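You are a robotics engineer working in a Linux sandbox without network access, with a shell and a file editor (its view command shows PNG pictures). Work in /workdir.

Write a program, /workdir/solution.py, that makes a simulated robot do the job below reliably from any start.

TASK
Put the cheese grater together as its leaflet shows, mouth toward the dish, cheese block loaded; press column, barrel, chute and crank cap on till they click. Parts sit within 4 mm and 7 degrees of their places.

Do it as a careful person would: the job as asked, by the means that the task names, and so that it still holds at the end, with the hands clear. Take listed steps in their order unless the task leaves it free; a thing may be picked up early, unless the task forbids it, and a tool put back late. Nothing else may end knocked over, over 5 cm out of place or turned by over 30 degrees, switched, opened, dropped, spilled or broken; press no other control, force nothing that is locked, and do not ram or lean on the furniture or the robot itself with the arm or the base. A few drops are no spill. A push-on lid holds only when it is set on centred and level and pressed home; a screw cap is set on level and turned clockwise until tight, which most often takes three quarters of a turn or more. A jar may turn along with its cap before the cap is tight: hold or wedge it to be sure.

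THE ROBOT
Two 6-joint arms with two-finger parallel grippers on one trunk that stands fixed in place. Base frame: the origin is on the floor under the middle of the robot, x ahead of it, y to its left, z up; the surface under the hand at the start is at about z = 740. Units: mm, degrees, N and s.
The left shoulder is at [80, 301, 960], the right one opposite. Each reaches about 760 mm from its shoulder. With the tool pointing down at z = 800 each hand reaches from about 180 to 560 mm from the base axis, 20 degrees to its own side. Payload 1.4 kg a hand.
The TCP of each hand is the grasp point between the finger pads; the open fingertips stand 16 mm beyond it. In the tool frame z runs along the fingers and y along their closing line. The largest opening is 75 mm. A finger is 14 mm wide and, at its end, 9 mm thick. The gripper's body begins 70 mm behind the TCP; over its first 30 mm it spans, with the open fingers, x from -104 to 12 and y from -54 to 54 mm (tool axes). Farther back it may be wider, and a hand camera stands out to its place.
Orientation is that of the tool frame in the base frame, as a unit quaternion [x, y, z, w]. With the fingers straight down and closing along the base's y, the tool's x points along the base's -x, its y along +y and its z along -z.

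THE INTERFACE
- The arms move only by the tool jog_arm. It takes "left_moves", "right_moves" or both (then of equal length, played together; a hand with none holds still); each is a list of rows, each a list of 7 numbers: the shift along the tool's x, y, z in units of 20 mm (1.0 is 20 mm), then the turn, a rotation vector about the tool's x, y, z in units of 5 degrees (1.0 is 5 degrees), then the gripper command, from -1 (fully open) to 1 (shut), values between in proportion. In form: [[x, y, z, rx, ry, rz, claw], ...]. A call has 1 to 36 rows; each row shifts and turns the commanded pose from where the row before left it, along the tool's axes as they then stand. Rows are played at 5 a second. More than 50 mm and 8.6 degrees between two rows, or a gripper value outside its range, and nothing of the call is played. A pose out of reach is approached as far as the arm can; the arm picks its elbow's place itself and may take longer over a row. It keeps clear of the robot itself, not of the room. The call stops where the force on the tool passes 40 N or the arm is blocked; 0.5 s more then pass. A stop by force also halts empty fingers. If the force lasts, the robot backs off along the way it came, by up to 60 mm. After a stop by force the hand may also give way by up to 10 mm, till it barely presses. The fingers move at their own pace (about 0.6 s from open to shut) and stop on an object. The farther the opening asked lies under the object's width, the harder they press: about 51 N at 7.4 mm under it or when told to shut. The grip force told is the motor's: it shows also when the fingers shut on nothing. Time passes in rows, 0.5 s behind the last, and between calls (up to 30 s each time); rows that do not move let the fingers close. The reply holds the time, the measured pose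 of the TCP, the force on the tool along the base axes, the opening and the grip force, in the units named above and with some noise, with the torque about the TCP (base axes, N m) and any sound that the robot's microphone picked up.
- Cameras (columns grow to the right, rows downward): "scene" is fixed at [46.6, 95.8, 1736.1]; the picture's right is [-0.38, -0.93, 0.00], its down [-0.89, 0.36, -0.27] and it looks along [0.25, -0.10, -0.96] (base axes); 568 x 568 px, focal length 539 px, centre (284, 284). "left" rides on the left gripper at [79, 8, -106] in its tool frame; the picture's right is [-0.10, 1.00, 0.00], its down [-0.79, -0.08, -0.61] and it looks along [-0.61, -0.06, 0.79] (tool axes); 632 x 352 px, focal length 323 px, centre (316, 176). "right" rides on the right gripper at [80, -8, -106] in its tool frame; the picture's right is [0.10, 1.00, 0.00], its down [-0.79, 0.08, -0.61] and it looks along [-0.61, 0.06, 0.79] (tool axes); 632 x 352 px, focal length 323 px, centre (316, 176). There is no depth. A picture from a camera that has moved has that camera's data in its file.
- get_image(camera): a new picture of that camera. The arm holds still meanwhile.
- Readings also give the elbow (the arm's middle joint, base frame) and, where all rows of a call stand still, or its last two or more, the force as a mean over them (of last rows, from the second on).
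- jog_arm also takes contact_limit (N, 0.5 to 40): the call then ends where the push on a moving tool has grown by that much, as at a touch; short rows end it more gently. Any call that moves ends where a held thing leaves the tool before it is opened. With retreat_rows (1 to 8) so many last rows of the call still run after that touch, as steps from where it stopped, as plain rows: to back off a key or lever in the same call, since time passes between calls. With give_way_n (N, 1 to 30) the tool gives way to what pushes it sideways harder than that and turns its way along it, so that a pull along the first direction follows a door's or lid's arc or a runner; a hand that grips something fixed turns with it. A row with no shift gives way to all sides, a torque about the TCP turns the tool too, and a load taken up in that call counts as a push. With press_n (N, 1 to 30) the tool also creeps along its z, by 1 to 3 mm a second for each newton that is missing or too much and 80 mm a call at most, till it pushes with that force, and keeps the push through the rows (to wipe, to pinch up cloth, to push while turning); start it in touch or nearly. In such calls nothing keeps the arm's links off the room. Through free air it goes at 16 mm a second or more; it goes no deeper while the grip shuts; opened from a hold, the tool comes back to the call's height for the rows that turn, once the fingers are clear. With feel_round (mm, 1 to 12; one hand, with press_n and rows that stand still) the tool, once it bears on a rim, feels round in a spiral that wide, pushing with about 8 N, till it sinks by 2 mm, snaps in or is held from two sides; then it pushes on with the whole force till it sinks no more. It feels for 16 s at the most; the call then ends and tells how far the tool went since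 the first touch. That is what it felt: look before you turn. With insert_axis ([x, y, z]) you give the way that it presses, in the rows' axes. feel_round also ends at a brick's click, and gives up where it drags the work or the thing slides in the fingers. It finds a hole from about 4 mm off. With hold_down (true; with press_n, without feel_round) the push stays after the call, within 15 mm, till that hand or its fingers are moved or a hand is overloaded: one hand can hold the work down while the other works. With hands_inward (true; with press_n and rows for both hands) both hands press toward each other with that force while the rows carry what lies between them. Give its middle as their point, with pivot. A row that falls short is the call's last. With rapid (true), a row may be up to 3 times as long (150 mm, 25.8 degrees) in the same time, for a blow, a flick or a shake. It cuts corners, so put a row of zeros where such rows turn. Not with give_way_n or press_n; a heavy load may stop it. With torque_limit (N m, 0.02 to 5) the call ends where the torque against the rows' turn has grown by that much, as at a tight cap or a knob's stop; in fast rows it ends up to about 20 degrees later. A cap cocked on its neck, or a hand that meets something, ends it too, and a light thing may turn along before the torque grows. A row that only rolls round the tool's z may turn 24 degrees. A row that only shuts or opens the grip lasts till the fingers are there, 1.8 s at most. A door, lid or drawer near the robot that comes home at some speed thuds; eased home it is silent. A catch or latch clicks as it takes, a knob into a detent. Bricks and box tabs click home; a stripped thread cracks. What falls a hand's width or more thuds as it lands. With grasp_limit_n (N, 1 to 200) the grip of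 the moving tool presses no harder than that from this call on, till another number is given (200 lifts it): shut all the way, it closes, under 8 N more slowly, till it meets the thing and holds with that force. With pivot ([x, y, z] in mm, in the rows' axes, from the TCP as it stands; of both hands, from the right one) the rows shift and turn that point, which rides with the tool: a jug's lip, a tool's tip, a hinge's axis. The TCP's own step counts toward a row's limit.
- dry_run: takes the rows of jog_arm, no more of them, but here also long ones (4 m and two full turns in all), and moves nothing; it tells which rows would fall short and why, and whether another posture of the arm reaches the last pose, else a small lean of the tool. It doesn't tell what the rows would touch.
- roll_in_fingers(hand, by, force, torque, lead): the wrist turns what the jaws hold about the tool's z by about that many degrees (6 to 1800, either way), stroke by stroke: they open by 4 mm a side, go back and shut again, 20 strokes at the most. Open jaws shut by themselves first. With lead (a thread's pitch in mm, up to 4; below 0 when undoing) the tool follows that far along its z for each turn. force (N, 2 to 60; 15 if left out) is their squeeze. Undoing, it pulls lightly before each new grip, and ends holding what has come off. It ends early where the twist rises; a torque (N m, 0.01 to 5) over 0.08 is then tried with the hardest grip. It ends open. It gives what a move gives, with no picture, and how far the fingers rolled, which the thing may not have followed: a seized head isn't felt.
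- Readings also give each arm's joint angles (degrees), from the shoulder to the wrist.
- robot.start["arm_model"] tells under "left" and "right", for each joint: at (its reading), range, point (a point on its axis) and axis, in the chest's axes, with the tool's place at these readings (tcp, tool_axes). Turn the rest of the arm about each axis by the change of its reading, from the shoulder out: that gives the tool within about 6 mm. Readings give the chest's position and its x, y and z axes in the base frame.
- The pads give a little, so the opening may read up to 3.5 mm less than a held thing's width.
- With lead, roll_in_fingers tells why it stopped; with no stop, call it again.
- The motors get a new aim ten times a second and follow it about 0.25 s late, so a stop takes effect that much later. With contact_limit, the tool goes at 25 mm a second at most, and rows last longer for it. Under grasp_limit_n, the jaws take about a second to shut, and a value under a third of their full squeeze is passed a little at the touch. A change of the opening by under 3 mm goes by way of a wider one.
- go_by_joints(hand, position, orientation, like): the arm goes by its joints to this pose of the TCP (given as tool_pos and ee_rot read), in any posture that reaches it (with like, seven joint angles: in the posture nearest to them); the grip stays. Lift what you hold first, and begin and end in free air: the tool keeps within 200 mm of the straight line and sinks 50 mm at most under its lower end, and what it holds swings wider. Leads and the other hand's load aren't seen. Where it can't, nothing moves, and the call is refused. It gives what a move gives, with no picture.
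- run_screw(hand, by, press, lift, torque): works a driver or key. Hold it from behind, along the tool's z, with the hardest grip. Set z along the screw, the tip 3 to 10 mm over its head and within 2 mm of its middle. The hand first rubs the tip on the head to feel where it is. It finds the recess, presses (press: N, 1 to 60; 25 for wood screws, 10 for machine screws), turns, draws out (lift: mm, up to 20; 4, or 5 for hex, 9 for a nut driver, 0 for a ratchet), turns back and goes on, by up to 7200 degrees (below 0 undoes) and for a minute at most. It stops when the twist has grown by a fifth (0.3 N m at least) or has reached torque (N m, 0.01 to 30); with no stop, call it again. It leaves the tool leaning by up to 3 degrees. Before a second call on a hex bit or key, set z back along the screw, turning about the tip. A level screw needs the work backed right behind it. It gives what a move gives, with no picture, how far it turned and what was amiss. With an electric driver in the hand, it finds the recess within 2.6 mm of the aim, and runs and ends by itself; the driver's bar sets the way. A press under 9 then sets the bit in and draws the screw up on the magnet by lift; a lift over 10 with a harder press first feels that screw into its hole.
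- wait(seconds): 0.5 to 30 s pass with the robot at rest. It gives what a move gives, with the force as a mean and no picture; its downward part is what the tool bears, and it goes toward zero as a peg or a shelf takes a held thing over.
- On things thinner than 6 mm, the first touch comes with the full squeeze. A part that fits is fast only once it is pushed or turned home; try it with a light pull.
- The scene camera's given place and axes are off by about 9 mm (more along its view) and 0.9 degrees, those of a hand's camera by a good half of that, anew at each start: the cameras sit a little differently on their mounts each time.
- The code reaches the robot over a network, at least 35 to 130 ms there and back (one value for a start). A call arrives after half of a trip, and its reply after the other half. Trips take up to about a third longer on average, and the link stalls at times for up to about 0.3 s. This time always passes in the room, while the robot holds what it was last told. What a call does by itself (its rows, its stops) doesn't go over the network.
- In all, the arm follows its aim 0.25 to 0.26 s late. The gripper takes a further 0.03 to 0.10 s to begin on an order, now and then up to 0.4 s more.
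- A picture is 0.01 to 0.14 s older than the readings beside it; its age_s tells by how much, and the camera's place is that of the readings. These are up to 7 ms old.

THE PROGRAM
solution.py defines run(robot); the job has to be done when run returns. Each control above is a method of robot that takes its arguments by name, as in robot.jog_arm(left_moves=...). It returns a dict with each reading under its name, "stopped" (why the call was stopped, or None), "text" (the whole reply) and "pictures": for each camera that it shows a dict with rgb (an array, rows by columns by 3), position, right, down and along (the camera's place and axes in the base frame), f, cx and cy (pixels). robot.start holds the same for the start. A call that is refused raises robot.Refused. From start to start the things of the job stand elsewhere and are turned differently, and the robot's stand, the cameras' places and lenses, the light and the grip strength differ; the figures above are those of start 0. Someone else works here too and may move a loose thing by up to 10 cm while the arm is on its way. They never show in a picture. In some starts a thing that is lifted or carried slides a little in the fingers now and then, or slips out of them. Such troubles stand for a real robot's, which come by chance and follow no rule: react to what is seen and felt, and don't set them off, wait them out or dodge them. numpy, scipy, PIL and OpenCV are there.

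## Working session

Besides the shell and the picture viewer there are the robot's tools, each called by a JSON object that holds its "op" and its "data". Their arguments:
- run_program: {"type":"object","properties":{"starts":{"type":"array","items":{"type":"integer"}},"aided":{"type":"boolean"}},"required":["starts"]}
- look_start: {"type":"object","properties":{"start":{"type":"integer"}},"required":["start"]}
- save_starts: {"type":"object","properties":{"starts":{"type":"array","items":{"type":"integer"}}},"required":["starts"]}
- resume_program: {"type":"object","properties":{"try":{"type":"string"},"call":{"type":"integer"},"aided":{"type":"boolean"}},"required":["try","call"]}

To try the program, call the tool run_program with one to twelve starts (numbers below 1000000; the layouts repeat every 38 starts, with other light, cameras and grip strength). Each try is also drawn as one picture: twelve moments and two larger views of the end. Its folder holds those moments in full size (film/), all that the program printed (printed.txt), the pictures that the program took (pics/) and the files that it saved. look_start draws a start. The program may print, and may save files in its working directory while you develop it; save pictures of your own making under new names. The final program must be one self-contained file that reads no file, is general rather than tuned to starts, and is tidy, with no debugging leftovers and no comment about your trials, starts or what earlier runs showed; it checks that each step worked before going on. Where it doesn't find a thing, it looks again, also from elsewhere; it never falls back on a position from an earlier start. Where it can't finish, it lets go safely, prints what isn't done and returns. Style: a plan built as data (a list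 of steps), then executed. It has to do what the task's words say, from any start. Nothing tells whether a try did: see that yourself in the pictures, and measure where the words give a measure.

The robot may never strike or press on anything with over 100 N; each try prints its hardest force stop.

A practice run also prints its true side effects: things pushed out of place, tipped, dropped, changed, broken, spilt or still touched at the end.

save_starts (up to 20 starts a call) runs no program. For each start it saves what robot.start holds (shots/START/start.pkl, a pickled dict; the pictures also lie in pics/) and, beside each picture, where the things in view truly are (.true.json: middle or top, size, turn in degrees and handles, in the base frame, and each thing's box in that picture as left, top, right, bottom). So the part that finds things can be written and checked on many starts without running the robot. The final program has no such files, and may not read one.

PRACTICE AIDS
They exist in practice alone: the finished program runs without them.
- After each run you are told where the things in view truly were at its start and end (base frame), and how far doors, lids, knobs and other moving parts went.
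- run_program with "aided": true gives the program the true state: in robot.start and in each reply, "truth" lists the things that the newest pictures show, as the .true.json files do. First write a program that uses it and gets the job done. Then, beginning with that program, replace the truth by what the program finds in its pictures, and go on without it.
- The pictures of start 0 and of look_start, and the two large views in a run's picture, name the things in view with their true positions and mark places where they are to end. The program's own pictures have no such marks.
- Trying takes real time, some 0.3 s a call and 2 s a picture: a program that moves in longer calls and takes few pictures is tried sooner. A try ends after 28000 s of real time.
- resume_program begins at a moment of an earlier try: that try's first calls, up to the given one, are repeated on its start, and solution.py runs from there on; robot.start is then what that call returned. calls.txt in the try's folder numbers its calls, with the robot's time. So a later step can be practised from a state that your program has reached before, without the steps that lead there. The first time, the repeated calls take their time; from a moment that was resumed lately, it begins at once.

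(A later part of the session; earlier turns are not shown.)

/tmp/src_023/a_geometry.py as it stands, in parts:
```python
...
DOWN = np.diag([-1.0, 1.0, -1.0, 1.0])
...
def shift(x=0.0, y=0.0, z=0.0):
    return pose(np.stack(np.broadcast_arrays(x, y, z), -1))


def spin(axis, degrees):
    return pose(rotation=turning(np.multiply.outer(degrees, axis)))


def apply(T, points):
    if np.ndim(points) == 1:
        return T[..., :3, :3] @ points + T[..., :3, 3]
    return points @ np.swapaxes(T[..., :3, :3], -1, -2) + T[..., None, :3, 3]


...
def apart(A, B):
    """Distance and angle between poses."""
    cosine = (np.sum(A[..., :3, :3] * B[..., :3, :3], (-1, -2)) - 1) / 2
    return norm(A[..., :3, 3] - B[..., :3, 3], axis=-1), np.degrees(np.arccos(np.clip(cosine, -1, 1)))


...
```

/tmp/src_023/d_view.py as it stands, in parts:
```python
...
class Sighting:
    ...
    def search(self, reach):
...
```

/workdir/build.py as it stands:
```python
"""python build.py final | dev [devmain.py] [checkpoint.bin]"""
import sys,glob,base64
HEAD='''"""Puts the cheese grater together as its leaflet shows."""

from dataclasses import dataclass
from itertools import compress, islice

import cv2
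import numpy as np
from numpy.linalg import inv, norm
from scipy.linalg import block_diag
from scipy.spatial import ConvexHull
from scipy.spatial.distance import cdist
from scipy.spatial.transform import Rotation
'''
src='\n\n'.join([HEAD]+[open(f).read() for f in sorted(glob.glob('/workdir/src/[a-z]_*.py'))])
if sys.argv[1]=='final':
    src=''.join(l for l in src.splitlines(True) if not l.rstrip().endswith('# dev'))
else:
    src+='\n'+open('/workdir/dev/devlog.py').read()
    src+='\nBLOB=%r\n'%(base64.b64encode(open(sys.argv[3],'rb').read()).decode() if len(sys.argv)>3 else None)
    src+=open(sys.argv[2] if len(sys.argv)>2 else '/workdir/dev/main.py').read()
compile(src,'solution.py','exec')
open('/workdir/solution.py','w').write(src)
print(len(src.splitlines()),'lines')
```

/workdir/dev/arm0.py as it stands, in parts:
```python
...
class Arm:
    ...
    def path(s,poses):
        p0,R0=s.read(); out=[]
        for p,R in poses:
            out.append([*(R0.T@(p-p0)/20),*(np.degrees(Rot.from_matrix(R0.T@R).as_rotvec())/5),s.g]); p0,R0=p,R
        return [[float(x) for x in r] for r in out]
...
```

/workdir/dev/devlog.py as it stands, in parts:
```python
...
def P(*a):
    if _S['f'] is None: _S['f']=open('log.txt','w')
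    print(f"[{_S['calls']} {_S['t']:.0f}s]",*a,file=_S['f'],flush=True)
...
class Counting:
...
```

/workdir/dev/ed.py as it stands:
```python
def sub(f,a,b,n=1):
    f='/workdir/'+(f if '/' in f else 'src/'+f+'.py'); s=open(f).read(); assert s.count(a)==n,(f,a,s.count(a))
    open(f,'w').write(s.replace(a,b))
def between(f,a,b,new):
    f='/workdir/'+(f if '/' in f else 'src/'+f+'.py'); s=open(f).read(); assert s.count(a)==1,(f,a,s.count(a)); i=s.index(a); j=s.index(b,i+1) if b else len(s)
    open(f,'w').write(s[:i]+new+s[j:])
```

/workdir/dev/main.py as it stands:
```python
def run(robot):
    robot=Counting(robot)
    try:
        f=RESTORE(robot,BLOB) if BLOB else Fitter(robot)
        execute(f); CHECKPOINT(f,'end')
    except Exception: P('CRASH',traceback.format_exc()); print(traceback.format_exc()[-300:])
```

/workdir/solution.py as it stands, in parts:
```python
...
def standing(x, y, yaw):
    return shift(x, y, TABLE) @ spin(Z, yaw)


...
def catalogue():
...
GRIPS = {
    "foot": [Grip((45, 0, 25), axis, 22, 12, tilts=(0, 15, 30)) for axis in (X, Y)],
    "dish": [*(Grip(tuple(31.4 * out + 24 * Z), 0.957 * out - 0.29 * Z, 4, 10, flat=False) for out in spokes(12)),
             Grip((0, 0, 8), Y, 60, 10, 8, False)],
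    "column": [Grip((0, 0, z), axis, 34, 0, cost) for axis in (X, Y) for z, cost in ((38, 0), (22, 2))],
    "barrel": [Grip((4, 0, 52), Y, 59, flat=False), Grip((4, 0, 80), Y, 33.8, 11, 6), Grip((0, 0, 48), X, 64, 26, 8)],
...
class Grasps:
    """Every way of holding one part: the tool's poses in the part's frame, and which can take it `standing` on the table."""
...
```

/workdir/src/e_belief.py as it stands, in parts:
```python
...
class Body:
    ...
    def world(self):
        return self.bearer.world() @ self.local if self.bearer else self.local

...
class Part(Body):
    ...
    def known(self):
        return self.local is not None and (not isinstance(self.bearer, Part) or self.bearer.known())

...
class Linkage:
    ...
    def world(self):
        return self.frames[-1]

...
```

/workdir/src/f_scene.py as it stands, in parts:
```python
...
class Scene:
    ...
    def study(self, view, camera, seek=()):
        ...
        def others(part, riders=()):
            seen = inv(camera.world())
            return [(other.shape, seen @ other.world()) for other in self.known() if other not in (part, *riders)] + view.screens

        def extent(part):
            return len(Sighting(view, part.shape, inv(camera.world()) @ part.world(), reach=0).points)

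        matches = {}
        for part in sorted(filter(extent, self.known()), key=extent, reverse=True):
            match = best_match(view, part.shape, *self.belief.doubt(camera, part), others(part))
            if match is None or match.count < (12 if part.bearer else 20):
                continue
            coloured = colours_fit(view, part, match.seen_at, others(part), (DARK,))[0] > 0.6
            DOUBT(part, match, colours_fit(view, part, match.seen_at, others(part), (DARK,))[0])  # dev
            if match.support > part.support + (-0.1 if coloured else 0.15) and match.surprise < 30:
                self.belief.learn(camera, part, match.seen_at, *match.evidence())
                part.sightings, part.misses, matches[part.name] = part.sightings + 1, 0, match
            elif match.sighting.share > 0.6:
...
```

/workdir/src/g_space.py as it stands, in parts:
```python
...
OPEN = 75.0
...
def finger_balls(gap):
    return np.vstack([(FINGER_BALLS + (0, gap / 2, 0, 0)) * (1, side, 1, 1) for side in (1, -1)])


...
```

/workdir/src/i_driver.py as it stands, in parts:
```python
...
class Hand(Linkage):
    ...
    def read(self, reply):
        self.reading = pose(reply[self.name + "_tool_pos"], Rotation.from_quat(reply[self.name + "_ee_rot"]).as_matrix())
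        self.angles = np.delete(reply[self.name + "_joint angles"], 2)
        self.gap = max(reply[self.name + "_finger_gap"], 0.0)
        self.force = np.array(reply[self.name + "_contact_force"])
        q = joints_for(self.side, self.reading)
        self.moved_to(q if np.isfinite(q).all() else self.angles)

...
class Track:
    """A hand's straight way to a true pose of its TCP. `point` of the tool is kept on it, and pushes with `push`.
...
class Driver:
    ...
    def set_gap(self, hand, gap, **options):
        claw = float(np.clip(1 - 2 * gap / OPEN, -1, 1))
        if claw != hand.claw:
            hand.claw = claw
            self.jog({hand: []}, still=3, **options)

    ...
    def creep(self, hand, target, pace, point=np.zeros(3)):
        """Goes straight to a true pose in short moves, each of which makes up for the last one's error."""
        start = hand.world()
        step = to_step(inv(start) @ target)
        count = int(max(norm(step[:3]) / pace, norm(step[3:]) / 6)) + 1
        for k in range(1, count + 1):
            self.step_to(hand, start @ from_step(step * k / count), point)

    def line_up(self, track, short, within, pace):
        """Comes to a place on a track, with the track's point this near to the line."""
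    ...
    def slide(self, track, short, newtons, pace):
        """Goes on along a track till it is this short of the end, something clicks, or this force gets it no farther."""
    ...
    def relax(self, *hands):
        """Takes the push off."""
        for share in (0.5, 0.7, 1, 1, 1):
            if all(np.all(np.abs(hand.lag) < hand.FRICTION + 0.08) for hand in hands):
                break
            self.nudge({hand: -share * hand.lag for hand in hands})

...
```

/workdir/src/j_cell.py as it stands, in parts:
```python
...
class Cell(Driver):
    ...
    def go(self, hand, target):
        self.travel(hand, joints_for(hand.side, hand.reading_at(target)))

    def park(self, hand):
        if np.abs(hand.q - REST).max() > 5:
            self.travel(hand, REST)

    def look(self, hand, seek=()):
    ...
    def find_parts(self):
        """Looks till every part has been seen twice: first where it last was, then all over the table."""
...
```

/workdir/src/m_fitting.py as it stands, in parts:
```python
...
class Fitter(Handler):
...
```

```bash
cd /workdir && cat > dev/probe_f.py <<'E'
def run(robot):
    robot=Counting(robot)
    try:
        f=Fitter(robot); f.find_parts(); h=f.hands[0]; col=f.parts['column']; f.park(f.hands[1])
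        def tool(xe,yc,zt):
            W=col.world(); Ts=[W@spin(Z,r)@shift(z=69)@DOWN@shift(-(xe-9),-yc,-zt) for r in (0,90,180,270)]
            return min(Ts,key=lambda T:T[0,0])
        f.set_gap(h,OPEN); f.go(h,tool(9,0,45)); f.look(h); f.creep(h,tool(9,0,25),10); f.look(h)
        f.set_gap(h,4)
        for xe,yc in [(-12,0),(-20,0),(-30,0),(-40,0),(-50,0),(-60,0),(-75,0),(-90,0),(-50,18),(-50,-18),(-30,18),(-50,26),(-75,26)]:
            hull=16+(xe+5)*73/99
            f.creep(h,tool(xe,yc,24),15)
            t=Track(h,tool(xe,yc,-48),-Z,np.array([xe,yc,hull]))
            f.line_up(t,min(hull+48+14,70),0.8,8)
            f.slide(t,0,4,2)
            print(xe,yc,'hull',round(hull),'edge at',apply(inv(h.world())@col.world(),69*Z)+(9,0,0),'F',h.force)
            f.relax(h); f.creep(h,tool(xe,yc,26),15)
            f.creep(h,tool(9,0,32),20); f.set_gap(h,OPEN); f.look(h); f.set_gap(h,4)
    except Exception: P('CRASH',traceback.format_exc()); print(traceback.format_exc()[-300:])
E
python - <<'E'
exec(open('/workdir/dev/ed.py').read())
sub('f_scene',"""        for part in sorted(filter(extent, self.known()), key=extent, reverse=True):
""","""        for part in filter(Part.known, sorted(filter(extent, self.known()), key=extent, reverse=True)):
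""")
E
python build.py dev dev/probe_f.py
```

```text
2526 lines
```

{"op": "run_program", "data": {"starts": [25], "aided": true}}

```text
start 25: the program ran to its end; ended at 494 s after 414 calls; force stops 0; side effects: none; picture: runs/030_start25/film.png
truly, at the start (base frame, mm): grater foot middle [368.0, 104.0, 758.0], turned 91.0 degrees; cheese dish middle [506.0, 22.0, 757.0], turned -160.0 degrees; grater drum middle [484.0, 148.0, 788.0], turned 146.0 degrees; grater crank middle [439.0, -159.0, 759.0], turned -167.0 degrees; cheese block middle [626.0, 107.0, 758.0], turned 15.0 degrees; cheese pusher middle [506.0, -79.0, 771.0], turned -73.0 degrees; grater column middle [319.0, 354.0, 774.0], turned 68.0 degrees; grater barrel middle [555.0, 310.0, 783.0], turned -109.0 degrees; crank cap middle [557.0, 165.0, 747.0], turned 153.0 degrees; feed chute middle [368.0, -79.0, 761.0], turned -75.0 degrees; mill hopper middle [415.0, -280.0, 770.0], turned 0.0 degrees
truly, at the end (base frame, mm): grater foot middle [368.0, 104.0, 758.0], turned 91.0 degrees; cheese dish middle [506.0, 22.0, 757.0], turned -160.0 degrees; grater drum middle [484.0, 148.0, 788.0], turned 146.0 degrees; grater crank middle [439.0, -159.0, 759.0], turned -167.0 degrees; cheese block middle [626.0, 107.0, 758.0], turned 15.0 degrees; cheese pusher middle [506.0, -79.0, 771.0], turned -73.0 degrees; grater column middle [320.0, 354.0, 774.0], turned 68.0 degrees; grater barrel middle [555.0, 310.0, 783.0], turned -109.0 degrees; crank cap middle [557.0, 165.0, 747.0], turned 153.0 degrees; feed chute middle [368.0, -79.0, 761.0], turned -75.0 degrees; mill hopper middle [415.0, -280.0, 770.0], turned 0.0 degrees; cast iron pot middle [385.0,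 -485.0, 778.0], turned -90.0 degrees
-12 0 hull 11 edge at [-13.    0.9   5.8] F [-0.6 -1.1 11.6]
-20 0 hull 5 edge at [-19.    0.1   5.5] F [-0.9 -0.5 12.2]
-30 0 hull -2 edge at [-29.4  -0.    5.9] F [-0.4 -1.2 10.1]
-40 0 hull -10 edge at [-39.7  -0.1  -8.6] F [-2.7 -1.1 15. ]
-50 0 hull -17 edge at [-49.2  -0.2 -12.7] F [-1.  -0.2 12.4]
-60 0 hull -25 edge at [-58.8   0.1 -26.7] F [ 0.   0.2 10.7]
-75 0 hull -36 edge at [-76.   -1.  -32.4] F [-3.5  0.5 10.7]
-90 0 hull -47 edge at [-89.1   1.  -47. ] F [-5.2 -0.3 11.8]
-50 18 hull -17 edge at [-49.6  18.1 -12.5] F [-3.8  0.3  9.6]
-50 -18 hull -17 edge at [-50.2 -18.8 -12.4] F [-1.1 -1.1  9.5]
-30 18 hull -2 edge at [-29.2  17.2   5. ] F [-1.2 -0.3 14.4]
-50 26 hull -17 edge at [-49.7  25.8 -12.8] F [-1.  -1.1  8.8]
-75 26 hull -36 edge at [-73.3  25.  -33.2] F [-5.3 -0.1 13.5]
```

```bash
cd /workdir && cat > dev/probe_f.py <<'E'
def run(robot):
    robot=Counting(robot)
    try:
        f=Fitter(robot); f.find_parts(); h=f.hands[0]; col=f.parts['column']; f.park(f.hands[1])
        def tool(xe,yc,zt):
            W=col.world(); Ts=[W@spin(Z,r)@shift(z=69)@DOWN@shift(-(xe-9),-yc,-zt) for r in (0,90,180,270)]
            return min(Ts,key=lambda T:T[0,0])
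        f.set_gap(h,OPEN); f.go(h,tool(9,0,45)); f.look(h); f.creep(h,tool(9,0,25),10); f.look(h)
        def probe(xe,yc,level,gap,tag):
            f.set_gap(h,gap)
            f.creep(h,tool(xe,yc,24),25)
            t=Track(h,tool(xe,yc,level-7),-Z,np.array([xe,yc,level]))
            f.line_up(t,12,0.6,12)
            f.slide(t,0,4,2)
            at=apply(inv(h.world())@col.world(),69*Z)+(9,0,0); hit=at[2]>level-4; was=col.world(); g=h.gap
            f.relax(h); f.creep(h,tool(xe,yc,26),25)
            f.creep(h,tool(9,0,32),30); f.set_gap(h,OPEN); f.look(h)
            print(tag,level,'gap',g,'edge at',at,'HIT' if hit else 'free','moved %.1f'%apart(was,col.world())[0])
            return hit
        for level,(a,b),xe,(c,d) in ((5.7,(-30,-40),-20,(5,17)),(-12.6,(-48,-58),-47,(13,29)),(-32.5,(-78,-90),-68,(13,33))):
            for _ in range(2):
                m=(a+b)/2
                a,b=(m,b) if probe(m,0,level,4,'far') else (a,m)
            for _ in range(3):
                m=(c+d)/2
                c,d=(m,d) if probe(xe,2+m+9,level,4,'outer %.1f'%m) else (c,m)
            c,d=-3,13
            for _ in range(3):
                m=(c+d)/2
                c,d=(c,m) if probe(xe,37.5+m-9,level,OPEN,'inner %.1f'%m) else (m,d)
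    except Exception: P('CRASH',traceback.format_exc()); print(traceback.format_exc()[-300:])
E
python build.py dev dev/probe_f.py
```

```text
2538 lines
```

{"op": "run_program", "data": {"starts": [25], "aided": true}}

```text
start 25: the program ran to its end; ended at 724 s after 574 calls; force stops 0; side effects: none; picture: runs/031_start25/film.png
truly, at the start (base frame, mm): grater foot middle [368.0, 104.0, 758.0], turned 91.0 degrees; cheese dish middle [506.0, 22.0, 757.0], turned -160.0 degrees; grater drum middle [484.0, 148.0, 788.0], turned 146.0 degrees; grater crank middle [439.0, -159.0, 759.0], turned -167.0 degrees; cheese block middle [626.0, 107.0, 758.0], turned 15.0 degrees; cheese pusher middle [506.0, -79.0, 771.0], turned -73.0 degrees; grater column middle [319.0, 354.0, 774.0], turned 68.0 degrees; grater barrel middle [555.0, 310.0, 783.0], turned -109.0 degrees; crank cap middle [557.0, 165.0, 747.0], turned 153.0 degrees; feed chute middle [368.0, -79.0, 761.0], turned -75.0 degrees; mill hopper middle [415.0, -280.0, 770.0], turned 0.0 degrees
truly, at the end (base frame, mm): grater foot middle [368.0, 104.0, 758.0], turned 91.0 degrees; cheese dish middle [506.0, 22.0, 757.0], turned -160.0 degrees; grater drum middle [484.0, 148.0, 788.0], turned 146.0 degrees; grater crank middle [439.0, -159.0, 759.0], turned -167.0 degrees; cheese block middle [626.0, 107.0, 758.0], turned 15.0 degrees; cheese pusher middle [506.0, -79.0, 771.0], turned -73.0 degrees; grater column middle [321.0, 354.0, 774.0], turned 68.0 degrees; grater barrel middle [555.0, 310.0, 783.0], turned -109.0 degrees; crank cap middle [557.0, 165.0, 747.0], turned 153.0 degrees; feed chute middle [368.0, -79.0, 761.0], turned -75.0 degrees; mill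 hopper middle [415.0, -280.0, 770.0], turned 0.0 degrees; cast iron pot middle [385.0, -485.0, 778.0], turned -90.0 degrees
far 5.7 gap 4.3 edge at [-34.9  -1.2  -1.4] free moved 0.1
far 5.7 gap 3.6 edge at [-32.2   0.4  -2.1] free moved 0.4
outer 11.0 5.7 gap 3.7 edge at [-18.5  21.8  -1.1] free moved 0.3
outer 8.0 5.7 gap 3.6 edge at [-19.8  19.    4.9] HIT moved 0.2
outer 9.5 5.7 gap 4.4 edge at [-21.5  21.   -1.8] free moved 0.3
inner 5.0 5.7 gap 74.5 edge at [-20.3  32.8   4.9] HIT moved 0.2
inner 1.0 5.7 gap 74.6 edge at [-19.4  29.3  -1.1] free moved 0.1
inner 3.0 5.7 gap 74.3 edge at [-20.   29.3   5.3] HIT moved 0.1
far -12.6 gap 3.8 edge at [-54.   -0.  -20.5] free moved 0.1
far -12.6 gap 4.1 edge at [-51.    0.4 -12.9] HIT moved 0.1
outer 21.0 -12.6 gap 3.7 edge at [-45.6  31.5 -20.2] free moved 0.1
outer 17.0 -12.6 gap 4.1 edge at [-45.6  26.9 -12.9] HIT moved 0.1
outer 19.0 -12.6 gap 4.6 edge at [-47.1  30.1 -20.1] free moved 0.1
inner 5.0 -12.6 gap 74.3 edge at [-47.9  31.7 -13.2] HIT moved 0.1
inner 1.0 -12.6 gap 74.4 edge at [-47.8  28.8 -12.7] HIT moved 0.0
inner -1.0 -12.6 gap 74.5 edge at [-46.9  26.2 -20.8] free moved 0.0
far -32.5 gap 3.3 edge at [-85.4   1.1 -40. ] free moved 0.0
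far -32.5 gap 4.0 edge at [-81.5   0.6 -39.7] free moved 0.1
outer 23.0 -32.5 gap 3.3 edge at [-68.8  34.1 -33.1] HIT moved 0.1
outer 28.0 -32.5 gap 4.4 edge at [-67.3  39.5 -40.1] free moved 0.1
outer 25.5 -32.5 gap 4.1 edge at [-69.   37.4 -40.7] free moved 0.1
inner 5.0 -32.5 gap 74.9 edge at [-68.7  32.8 -32.6] HIT moved 0.1
inner 1.0 -32.5 gap 74.9 edge at [-67.9  30.5 -40.7] free moved 0.0
inner 3.0 -32.5 gap 74.8 edge at [-66.9  30.1 -32.6] HIT moved 0.0
```

```bash
cd /workdir
cat > dev/picks.py <<'E'
import sys,re,numpy as np
for d in sys.argv[1:]:
    L=open(d+'/log.txt').read().splitlines()
    for i,l in enumerate(L):
        if 'grasp_limit_n' in l:
            j=i-1
            while ' LOOK ' not in L[j]: j-=1
            seg=L[j:i]; F=[np.array(re.search(r'F \[(.*?)\]',x).group(1).split(),float) for x in seg if ' jog ' in x]
            miss=[x for x in seg if ' step ' in x]
            name=[x for x in L[:i] if 'CHOOSE' in x or 'STAND' in x][-1].split()[3]
            held=next((x for x in L[i:i+25] if ' held ' in x),'').split('held')[-1]
            Fm=max(np.linalg.norm(f) for f in F) if F else 0
            if name=='dish' or len(F)>7 or Fm>9: print(d[5:],l.split()[0],name,len(F),'Fmax %.0f'%Fm,miss[-1].split('miss')[1].split('lag')[0] if miss else '',re.search(r'gap \S+',l).group(0),held)
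E
python dev/picks.py runs/02[0-9]_start* 2>&1 | cut -c1-150 | head -50
```

```text
020_start1 [59 dish 4 Fmax 7  [-0.3 -0.3  2. ] 0.7  gap 4.8  [  11.5  -23.1   35.1    5.3 -157.2   19.8]
020_start1 [616 crank 8 Fmax 8  [ 1.1  0.4 -0.3] 0.2  gap 21.4  [  19.5    0.5   32.6 -173.    -1.5  -48.5]
020_start2 [65 dish 3 Fmax 3  [0.8 1.3 1.1] 0.5  gap 5.8  [  18.9  -22.8   29.9  -69.5 -135.    40.5]
020_start2 [121 column 5 Fmax 9  [-0.8 -0.7  0.3] 0.2  gap 33.2  [  19.1   -0.3   32.3 -108.6 -110.5   30.2]
020_start30 [106 dish 4 Fmax 6  [0.1 1.  0.1] 0.6  gap 4.5  [  13.6  -22.3   43.2 -118.3 -125.7   37.9]
020_start5 [89 dish 4 Fmax 4  [ 0.2  0.3 -0. ] 0.6  gap 5.1  [  20.4  -22.8   32.8    5.5 -142.9   18. ]
020_start5 [297 dish 3 Fmax 8  [ 0.6  0.7 -1.2] 0.4  gap 4.1  [  -0.9   23.    43.4  -84.5 -146.5  -16.7]
020_start5 [420 dish 9 Fmax 7  [-0.6  0.4 -1.4] 0.5  gap 4.6  [  12.9   22.5   39.   -44.3 -147.9  -12.6]
020_start5 [744 column 8 Fmax 5  [-0.4  0.5 -0. ] 0.6  gap 33.1  [  19.4   -0.2   33.1   -1.4 -152.1    0.2]
021_start40 [68 dish 5 Fmax 4  [-0.8 -0.6 -0.1] 0.7  gap 5.7  [  21.   -23.5   32.9  -68.8 -131.9   42.4]
021_start43 [95 dish 5 Fmax 4  [-1.1 -0.2 -0. ] 0.5  gap 5.1  [  15.8  -23.7   36.2    3.8 -148.5   19.6]
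021_start43 [579 crank 11 Fmax 23  [ 1.7  1.1 -1.8] 0.8  gap 20.7  [  11.    -0.6   36.7 -170.     0.3  -58.9]
021_start68 [64 [277.8 6 Fmax 9  [ 0.6 -0.7  0.2] 0.5  gap 21.6 
021_start68 [110 dish 5 Fmax 6  [-0.  -0.2  0.4] 0.8  gap 4.6  [  11.   -24.    37.6  -78.6 -146.    32.7]
021_start68 [168 column 11 Fmax 12  [ 0.6 -0.3  2. ] 0.3  gap 33.0  [  15.8    0.3   29.8  109.7 -109.5  -30.6]
022_start76 [57 dish 3 Fmax 4  [-0.2  1.7  0.7] 0.5  gap 5.8  [  20.2  -23.2   30.9  -69.4 -132.6   41.9]
022_start76 [91 dish 3 Fmax 3  [-0.5  0.1 -0.4] 0.3  gap 3.8  [   9.4  -22.6   39.3    1.7 -163.1   22.4]
022_start76 [173 column 7 Fmax 10  [ 0.9 -0.8 -0.3] 0.5  gap 32.9  [  35.4   -0.     9.9    0.  -102.9    0. ]
022_start76 [734 crank 10 Fmax 7  [ 0.3 -0.6  1. ] 0.3  gap 18.4  [  33.2   -9.6   20.8  -29.4 -148.2    9.1]
022_start76 [776 crank 8 Fmax 9  [-0.2 -0.9 -0.4] 0.5  gap 21.1  [  18.     0.2   32.7 -173.6   -0.3  -47.5]
022_start76 [1519 cap 9 Fmax 6  [ 0.4 -0.7 -0.2] 0.5  gap 18.9  [ -4.5   0.2  17.9 169.1  -0.3  60.3]
022_start76 [1753 cap 8 Fmax 6  [-0.2 -0.3 -0.1] 0.6  gap 19.0  [ -7.    0.1  16.4 162.7   0.1  76.7]
022_start76 [1986 cap 8 Fmax 6  [-1.2 -0.2 -0.6] 0.4  gap 19.0  [ -5.    0.1  18.2 168.9  -0.2  61.4]
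023_start106 [209 dish 7 Fmax 5  [ 0.3  0.3 -0.1] 0.6  gap 5.1  [  12.8  -23.4   37.3  -36.6 -156.8   27.7]
023_start106 [509 drum 9 Fmax 4  [0.2 0.1 0.2] 0.5  gap 52.6  [  3.3   0.2   5.    0.3 -60.1   0.5]
023_start106 [692 crank 6 Fmax 11  [ 0.2  1.4 -0.9] 0.6  gap 21.1  [ -15.4    0.5   35.5   -0.6 -142.8    0.1]
023_start112 [58 dish 3 Fmax 5  [ 0.7  0.2 -0.1] 0.4  gap 4.9  [   2.7   23.1   41.2 -118.4  118.6   18.2]
023_start78 [59 dish 5 Fmax 6  [-0.5 -0.5 -0.2] 0.7  gap 5.5  [  19.2  -23.    32.3 -105.8 -116.2   50.3]
023_start78 [116 column 11 Fmax 10  [-0.4  0.1 -1.9] 0.4  gap 33.1  [  19.8   -0.3   34.3 -109.7 -109.6   30.3]
023_start81 [98 dish 4 Fmax 4  [-0.8  0.5  0.2] 0.5  gap 5.0  [  16.7  -23.3   35.8    4.8 -148.3   20.1]
023_start81 [369 drum 9 Fmax 9  [ 0.8 -0.7 -0.5] 0.7  gap 52.6  thing left the tool; the commanded pose is now the measured one
023_start81 [547 crank 6 Fmax 10  [-0.8  0.4 -0.5] 0.6  gap 21.2  [  27.2   -0.1    9.8 -176.7   -0.2   34.2]
023_start81 [844 pusher 8 Fmax 5  [-1.  -0.5 -0.3] 0.5  gap 42.8  [  12.9   -0.    57.3 -119.9 -120.2   14.3]
023_start99 [108 dish 7 Fmax 4  [ 0.6 -0.2  0.7] 0.5  gap 5.5  [  18.9  -24.    33.4   43.5 -135.9    4.7]
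023_start99 [294 barrel 8 Fmax 7  [-0.6  0.3 -0.2] 0.2  gap 56.5 
028_start78 [617 cap 6 Fmax 9  [-0.4  0.8 -0.1] 0.6  gap 19.3  [  -5.3    0.1   17.7 -143.8   73.4  -40.1]
028_start78 [741 crank 3 Fmax 9  [-1.   0.1 -1.6] 0.8  gap 21.0  [  17.6   -0.3   34.2 -172.6    0.3  -50.4]
028_start78 [1017 crank 9 Fmax 11  [-1.  -0.4 -1.3] 0.6  gap 21.1  [ 17.    0.5  33.8 173.4   0.4  47.7]
028_start78 [1432 crank 3 Fmax 9  [-0.1  0.5 -0.7] 0.8  gap 21.0  [  17.8   -0.3   34.2 -172.6    0.4  -50.6]
029_start117 [88 dish 11 Fmax 4  [ 0.1 -0.5  0.6] 0.8  gap 5.1  [  15.1  -23.3   35.4    5.  -149.6   19.6]
029_start117 [144 column 10 Fmax 13  [ 0.9 -0.6 -0.8] 0.3  gap 33.3  [-12.6   0.3  37.5   0.1 164.8  -0.5]
029_start118 [62 dish 5 Fmax 6  [-0.6 -0.1 -1.5] 0.6  gap 4.5  [  11.7  -23.5   38.1  -79.2 -145.1   33.5]
029_start118 [120 column 8 Fmax 4  [ 0.1 -0.5  1.7] 0.6  gap 33.3  [   9.2   -0.2   34.9    0.  -164.5   -0.1]
```

```bash
cd /workdir && rm -rf /tmp/src_031 && cp -r src /tmp/src_031 && cat > /tmp/g1.py <<'E'
import sys; sys.path.insert(0,'/workdir')
from solution import *
import pickle
sh=catalogue(); out={}
for n in GRIPS:
    g=Grasps(n,sh.get(n,sh['drum'])); out[n]=g
    print(n,len(g.poses),g.standing.sum())
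    if n in sys.argv[1:]:
        import collections
        D=collections.defaultdict(list)
        for T,w,s,c in zip(g.poses,g.widths,g.standing,g.costs):
            tilt=np.degrees(np.arctan2(T[2,0],-T[2,2]))
            D[(w,c,tuple(np.round(T[:3,1],1)+0))].append(f"{tilt:.0f}{'' if s else '*'}")
        for k,v in list(D.items())[:(3 if n in('dish',) else 8)]+list(D.items())[-1:]: print('  ',k[0],k[1],np.array(k[2]),' '.join(v))
E
python build.py dev >/dev/null; python /tmp/g1.py crank dish > /tmp/g_old.txt
python - <<'E'
exec(open('/workdir/dev/ed.py').read())
between('g_space',"FINGER_BALLS = np.array([(x, radius, z, radius)","def finger_balls(gap):",'''

def block_balls(end, far, thickness):
    """Balls that fill a block of a finger from its end back, and small ones along the edges of that end."""
    big, small = thickness / 2, thickness / 6
    inside = np.linspace(7.5 - big, far + big, int((7.5 - far) / big / 1.4) + 1)
    along = np.linspace(7.5 - small, far + small, int((7.5 - far) / 13) + 2)
    return ([(x, big, end - big, big) for x in inside] + [(x, thickness - small, end - small, small) for x in along]
            + [(far + small, y, end - small, small) for y in (small + 1, big)])


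FINGER_BALLS = np.array([(x, 4.5, 11.5, 4.5) for x in (3, -3)] + [(x, 4.5, -7, 4.5) for x in (3, -7, -17, -27)]
                        + block_balls(5.7, -32, 9) + block_balls(-12.6, -52, 18) + block_balls(-32.5, -82, 24.5)
                        + [(x, 12, -60, 12) for x in np.linspace(-4.5, -94, 6)])


''')
E
sed -n 1,36p src/g_space.py; python build.py dev; python /tmp/g1.py crank dish > /tmp/g_new.txt; cat /tmp/g_old.txt /tmp/g_new.txt | cut -c1-170; python -c "
from solution import *; print(len(FINGER_BALLS))"
```

```text
# ---------------------------------------------------------------- free space
# The arm and the hand are sets of balls (x, y, z, radius).

OPEN = 75.0
LINK_BALLS = {
    1: [(0, 0, z, 48) for z in (60, 130, 200)],
    2: [(0, 0, 0, 62)] + [(-60, 0, z, 44) for z in (20, 70, 120, 170, 220)],
    3: [(0, 0, 0, 48), (0, 0, 40, 42), (0, 0, 74, 42), (-50, 0, 74, 42)],
}
PALM_BALLS = np.array([(x, y, -85, 20) for x in (-89, -60, -31, -3) for y in (-45, -15, 15, 45)]
                      + [(-44, 0, z, 38) for z in (-115, -145)] + [(-84, 0, -120, 22)]
                      + [(x, 0, -113, 15) for x in (10, 35, 60)] + [(85 + 7 * k, y, -114 + 5.5 * k, 19) for k in (-1, 1) for y in (-13, 13)], float)


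def block_balls(end, far, thickness):
    """Balls that fill a block of a finger from its end back, and small ones along the edges of that end."""
    big, small = thickness / 2, thickness / 6
    inside = np.linspace(7.5 - big, far + big, int((7.5 - far) / big / 1.4) + 1)
    along = np.linspace(7.5 - small, far + small, int((7.5 - far) / 13) + 2)
    return ([(x, big, end - big, big) for x in inside] + [(x, thickness - small, end - small, small) for x in along]
            + [(far + small, y, end - small, small) for y in (small + 1, big)])


FINGER_BALLS = np.array([(x, 4.5, 11.5, 4.5) for x in (3, -3)] + [(x, 4.5, -7, 4.5) for x in (3, -7, -17, -27)]
                        + block_balls(5.7, -32, 9) + block_balls(-12.6, -52, 18) + block_balls(-32.5, -82, 24.5)
                        + [(x, 12, -60, 12) for x in np.linspace(-4.5, -94, 6)])


def finger_balls(gap):
    return np.vstack([(FINGER_BALLS + (0, gap / 2, 0, 0)) * (1, side, 1, 1) for side in (1, -1)])


def carried(T, balls):
    balls = np.asarray(balls, float)
    centres = apply(T, balls[:, :3])
    return np.concatenate([centres, np.broadcast_to(balls[:, 3:], centres.shape[:-1] + (1,))], -1)
2523 lines
foot 20 20
dish 134 120
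   4 0.0 [ 1.   0.  -0.3] 0 -37 -30 -22 -15
   4 0.0 [-1.   0.   0.3] 0 -37 -30 -22 -15
   4 0.0 [ 0.8  0.5 -0.3] 0 -37 -30 -22 -15
   60 8.0 [ 0. -1.  0.] 135* 150* 165* 180* -165* -150* -135*
column 240 80
barrel 152 86
drum 144 32
flange 22 0
crank 308 194
   22.0 0.0 [0. 1. 0.] 0 15 22 30 37* 45* 52* 60* 75* 90* 105* 120* 135* 150* 165* 180* -165* -150* -135* -120* -105* -90* -75* -60* -52* -45 -37 -30 -22 -15
   22.0 0.0 [ 0. -1.  0.] 0 15 22 30 37* 45* 52* 60* 75* 90* 105* 120* 135* 150* 165* 180* -165* -150* -135* -120* -105* -90* -75* -60* -52* -45 -37 -30 -22 -15
   16.2 6.0 [0. 1. 0.] 105* 120* 135* 150* 165* 180* -165* -52* -45* -37* -30* -22*
   16.2 6.0 [ 0. -1.  0.] 0* 120* 135* 150* 165* 180* -165* -150* -22* -15*
   20.0 8.0 [1. 0. 0.] 0 15 22 30 37 45* 52* 60* 75* 90* -135* -120* -105* -90* -75* -60* -52 -45 -37 -30 -22 -15
   20.0 8.0 [-1.  0.  0.] 0 15 22 30 37 45* 52* 60* 75* 90* -135* -120* -105* -90* -75* -60* -52 -45 -37 -30 -22 -15
   20.0 8.0 [0.9 0.4 0. ] 0 15 23 30 37 44* 50* -50 -44 -37 -30 -23 -15
   20.0 8.0 [-0.9 -0.4  0. ] 0 15 23 30 37 44* 50* -50 -44 -37 -30 -23 -15
   20.0 8.0 [ 0.9 -0.4  0. ] 0 15 23 30 37 44* 50* -50 -44 -37 -30 -23 -15
cap 320 196
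chute 240 80
cheese 240 44
pusher 176 56
foot 16 16
dish 110 96
   4 0.0 [ 1.   0.  -0.3] -37 -30 -22 -15
   4 0.0 [-1.   0.   0.3] -37 -30 -22 -15
   4 0.0 [ 0.8  0.5 -0.3] -37 -30 -22 -15
   60 8.0 [ 0. -1.  0.] 135* 150* 165* 180* -165* -150* -135*
column 240 84
barrel 145 79
drum 144 32
flange 24 0
crank 296 192
   22.0 0.0 [0. 1. 0.] 0 15 22 30* 37* 45* 52* 60* 75* 90* 105* 120* 135* 150* 165* 180* -165* -150* -135* -120* -105* -90* -75* -60* -52* -45 -37 -30 -22 -15
   22.0 0.0 [ 0. -1.  0.] 0 15 22 30* 37* 45* 52* 60* 75* 90* 105* 120* 135* 150* 165* 180* -165* -150* -135* -120* -105* -90* -75* -60* -52* -45 -37 -30 -22 -15
   16.2 6.0 [0. 1. 0.] 105* 120* 135* 150* 165* 180* -52* -45*
   16.2 6.0 [ 0. -1.  0.] 120* 135* 150* 165* 180* -165* -22* -15*
   20.0 8.0 [1. 0. 0.] 0 15 22 30 37 45* 52* 60* 75* -135* -120* -105* -90* -75* -60* -52 -45 -37 -30 -22 -15
   20.0 8.0 [-1.  0.  0.] 0 15 22 30 37 45* 52* 60* 75* -135* -120* -105* -90* -75* -60* -52 -45 -37 -30 -22 -15
   20.0 8.0 [0.9 0.4 0. ] 0 15 23 30 37 44* 50* -50 -44 -37 -30 -23 -15
   20.0 8.0 [-0.9 -0.4  0. ] 0 15 23 30 37 44* 50* -50 -44 -37 -30 -23 -15
   20.0 8.0 [ 0.9 -0.4  0. ] 0 15 23 30 37 44* 50* -50 -44 -37 -30 -23 -15
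cap 320 174
chute 240 76
cheese 240 48
pusher 170 56
55
```

```bash
cd /workdir && cat dev/allfake.sh; cat dev/fake.py; ls /tmp/*.txt /tmp/fake* 2>/dev/null | head
```

```text
#!/bin/bash
cd /workdir; export OMP_NUM_THREADS=1 OPENBLAS_NUM_THREADS=1
(FK=a timeout 1100 python dev/fake.py $(seq 0 2 37) > /tmp/a.txt 2>&1 & FK=b timeout 1100 python dev/fake.py $(seq 1 2 37) > /tmp/b.txt 2>&1; wait)
cat /tmp/a.txt /tmp/b.txt | grep -v "is put" | uniq | cut -c1-130 | sed 's/ calls /:/; s/ secs /,/' | tr '\n' ' '; echo
cat /tmp/fk[ab]/log.txt | grep '=====\|CHOOSE\|STAND\|STEP move' | awk '/=====/{k=$4; n=0} /STAND|STEP move/{print k,$0} /CHOOSE/{ if (($NF=="-inf" || $NF+0<'${1:-17}') && n++<1) print k, $0}' | cut -c1-150
# smoke test: kinematic fake robot, truth-seeded belief
import sys,os,pickle,json,time; sys.path.insert(0,'/workdir'); D='/tmp/fk'+os.environ.get('FK',''); os.makedirs(D,exist_ok=True); os.chdir(D)
from solution import *
import solution
solution.CHECKPOINT=lambda c,t:solution.P('STEP',t)
def true_pose(t): return standing(t['centre'][0],t['centre'][1],t['yaw'])
def layout(s):
    d=[t for c in ('scene','left','right') for t in json.load(open(f'/workdir/shots/{s}/pics/000_{c}.true.json'))['things']]
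    T={solution._NAMES.get(t['name'],t['name']):true_pose(t) for t in d}; T['hopper']=T['mill hopper']@shift(-35); room=Room()
    room.wall=T['hopper'][1,3]+708; room.leaflet=T['hopper'][0,3]+35+230; room.mill=T['hopper'][1,3]-80
    return {n:T[n] for n in LOOKS},room
class Fake:
    Refused=RuntimeError
    def __init__(s,k):
        s.start=pickle.load(open(f'/workdir/shots/{k}/start.pkl','rb')); s.r={k:v for k,v in s.start.items()}; s.r['text']=''; s.r['stopped']=None; s.width={}; s.cmd={}; s.want=0
    def jog_arm(s,**kw):
        for h in SIDES:
            if h+'_moves' in kw:
                T=pose(s.r[h+'_tool_pos'],Rotation.from_quat(s.r[h+'_ee_rot']).as_matrix()); assert 0<len(kw[h+'_moves'])<=36
                q=joints_for(SIDES[h],T); C=s.cmd.get(h,T); H=np.array([.1,.2,.12,.7,.5,.6])
                for row in kw[h+'_moves']:
                    st=np.array(row[:6])*Driver.ROW; assert norm(st[:3])<=50 and norm(st[3:])<=8.6,st
                    C=C@from_step(st); c=joints_for(SIDES[h],C); q=np.clip(q,c-H,c+H)
                s.cmd[h]=C; T=linkage(SIDES[h],q)[-1]; s.r[h+'_joint angles']=list(np.insert(q,2,0).round(1))
                if row[6]<1: s.width[h]=0
                s.r[h+'_tool_pos']=list(T[:3,3].round(1)); s.r[h+'_ee_rot']=list(Rotation.from_matrix(T[:3,:3]).as_quat().round(3)); s.r[h+'_finger_gap']=max((1-row[6])*37.5,s.want*(row[6]==1))
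        return s.r
    def get_image(s,camera): return s.r
def seeded(k):
    f=Fitter(Counting(Fake(k))); T,f.room=layout(k)
    for n,p in f.parts.items(): p.lay(T[n],1,1); p.sightings=5
    pl=[T[n][:2,3] for n in T if n!='hopper']; f.span=np.min(pl,0),np.max(pl,0)
    def look(hand,seek=()):
        for p in f.parts.values(): p.sightings+=1
        return {n:None for n in f.parts}
    f.look=look; slide=f.slide; leave=f.leave
    def l2(j,short):
        leave(j,0)
    f.leave=l2
    def d2(j,t): f.clicks+=1; return t
    f.drive=f.pinch=d2
    seize=f.seize
    def p2(part,move): f.robot.r.want=move.width; seize(part,move)
    f.seize=p2; f.view=None; f.scene.square_scores=lambda *a:1.0*(np.abs(ROLLS-1)<.5)
    return f
if __name__=='__main__':
    for k in map(int,sys.argv[1:]):
        f=seeded(k); t=time.time(); solution._S['calls']=0; solution.P('=====',k); execute(f); print(k,'calls',solution._S['calls'],'secs',round(time.time()-t),flush=True)
/tmp/a.txt
/tmp/b.txt
/tmp/g_new.txt
/tmp/g_old.txt
```

```bash
cd /workdir && cp /tmp/a.txt /tmp/a_old.txt; cp /tmp/b.txt /tmp/b_old.txt; cat /tmp/a_old.txt /tmp/b_old.txt | grep -v "is put" | uniq | cut -c1-130 | sed 's/ calls /:/; s/ secs /,/' | tr '\n' ' '; sed -i 's/timeout 1100/timeout 2000/g' dev/allfake.sh; (dev/allfake.sh > /tmp/allfake.out 2>&1 &) ; sleep 240; cat /tmp/a.txt /tmp/b.txt; grep '=====\|CHOOSE' /tmp/fka/log.txt | cut -c1-130 | head -40
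```

```text
23:513,105 10:430,42 18:404,50 36:487,48 37:459,92 20:485,52 the grater is put together
0 calls 439 secs 27
the grater is put together
2 calls 496 secs 37
the grater is put together
4 calls 488 secs 32
the grater is put together
6 calls 438 secs 30
the grater is put together
8 calls 517 secs 73
the grater is put together
1 calls 494 secs 40
the grater is put together
3 calls 503 secs 44
the grater is put together
5 calls 438 secs 26
the grater is put together
7 calls 460 secs 47
the grater is put together
9 calls 543 secs 63
[0 0s] ===== 0
[0 0s] CHOOSE dish [391. 176. 740.] yaw 102 tilt 0  take 37 end 37 direct 37 stops 1 score 37
[30 0s] CHOOSE column [254. 239. 740.] yaw 165 tilt 0  take 37 end 37 direct 37 stops 1 score 37
[62 0s] CHOOSE barrel [518. 299. 740.] yaw -96 tilt 0  take 37 end 37 direct 35 stops 1 score 35
[100 0s] CHOOSE drum [517.  74. 740.] yaw -110 tilt 0  take 37 end 35 direct -inf stops 155 score 25
[128 0s] CHOOSE drum [430.3  31.5 767.6] yaw -144 tilt 92  take 37 end 35 direct 31 stops 1 score 31
[191 0s] CHOOSE crank [414.  -1. 740.] yaw 148 tilt 0  take 33 end 36 direct -7 stops 19 score 27
[215 0s] CHOOSE crank [398.8  61.  740. ] yaw 120 tilt 0  take 34 end 36 direct 32 stops 1 score 33
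[267 0s] CHOOSE cap [410. 351. 740.] yaw 65 tilt 0  take 33 end 33 direct -inf stops 6 score 26
[290 0s] CHOOSE cap [398.  61. 740.] yaw 0 tilt 0  take 35 end 33 direct 32 stops 1 score 32
[338 0s] CHOOSE chute [293. -88. 740.] yaw 164 tilt 0  take 30 end 36 direct 29 stops 1 score 29
[368 0s] CHOOSE cheese [ 311. -155.  740.] yaw 77 tilt 0  take 37 end 35 direct 35 stops 1 score 35
[402 0s] CHOOSE pusher [ 517. -130.  740.] yaw 15 tilt 0  take 37 end 37 direct 37 stops 1 score 37
[0 0s] ===== 2
[21 0s] CHOOSE dish [447. 172. 740.] yaw 105 tilt 0  take 37 end 37 direct 37 stops 1 score 37
[51 0s] CHOOSE column [535. -33. 740.] yaw 165 tilt 0  take 37 end 37 direct 35 stops 1 score 35
[87 0s] CHOOSE barrel [346. 358. 740.] yaw -133 tilt 0  take 32 end 36 direct 3 stops 19 score 28
[112 0s] CHOOSE barrel [448.5 160.  740. ] yaw 80 tilt 0  take 37 end 36 direct 35 stops 1 score 35
[147 0s] CHOOSE drum [ 323. -101.  740.] yaw -156 tilt 0  take 37 end 35 direct -inf stops 463 score 22
[175 0s] CHOOSE drum [498.2 160.  740. ] yaw 1 tilt 0  take 37 end 35 direct -inf stops 155 score 28
[208 0s] CHOOSE drum [465.9   3.2 767.6] yaw 76 tilt 92  take 37 end 35 direct 35 stops 1 score 35
[269 0s] CHOOSE crank [610. 143. 740.] yaw 114 tilt 0  take 29 end 34 direct -inf stops 19 score 23
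[292 0s] CHOOSE crank [442.8 148.  740. ] yaw 100 tilt 0  take 33 end 34 direct 31 stops 1 score 31
[346 0s] CHOOSE cap [564. -98. 740.] yaw 141 tilt 0  take 34 end 33 direct 32 stops 1 score 32
[392 0s] CHOOSE chute [447.  59. 740.] yaw -174 tilt 0  take 34 end 36 direct 34 stops 1 score 34
[424 0s] CHOOSE cheese [396. -97. 740.] yaw 136 tilt 0  take 37 end 35 direct 30 stops 1 score 31
[459 0s] CHOOSE pusher [ 618. -164.  740.] yaw -25 tilt 0  take 37 end 37 direct 36 stops 1 score 36
[0 0s] ===== 4
[0 0s] CHOOSE dish [450.  72. 740.] yaw -179 tilt 0  take 37 end 37 direct 37 stops 1 score 37
[33 0s] CHOOSE column [465. 310. 740.] yaw -54 tilt 0  take 37 end 37 direct 36 stops 1 score 36
[67 0s] CHOOSE barrel [360. 357. 740.] yaw 137 tilt 0  take 31 end 36 direct -inf stops 19 score 24
[91 0s] CHOOSE barrel [428.5  70.  740. ] yaw -100 tilt 0  take 37 end 36 direct 36 stops 1 score 36
[125 0s] CHOOSE drum [557. 251. 740.] yaw -174 tilt 0  take 37 end 35 direct -inf stops 463 score 26
[152 0s] CHOOSE drum [310.3 160.5 767.6] yaw -144 tilt 92  take 37 end 35 direct 32 stops 1 score 32
[214 0s] CHOOSE crank [561.   3. 740.] yaw 131 tilt 0  take 29 end 35 direct -inf stops 19 score 23
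[237 0s] CHOOSE crank [422.8  70.  740. ] yaw 120 tilt 0  take 33 end 35 direct 31 stops 1 score 32
[291 0s] CHOOSE cap [ 421. -105.  740.] yaw 128 tilt 0  take 35 end 32 direct 21 stops 11 score 25
[315 0s] CHOOSE cap [422.  94. 740.] yaw 0 tilt 0  take 35 end 32 direct 32 stops 1 score 32
[361 0s] CHOOSE chute [ 278. -158.  740.] yaw 4 tilt 0  take 35 end 36 direct 35 stops 1 score 35
[391 0s] CHOOSE cheese [ 351. -129.  740.] yaw 79 tilt 0  take 35 end 35 direct 23 stops 55 score 29
```

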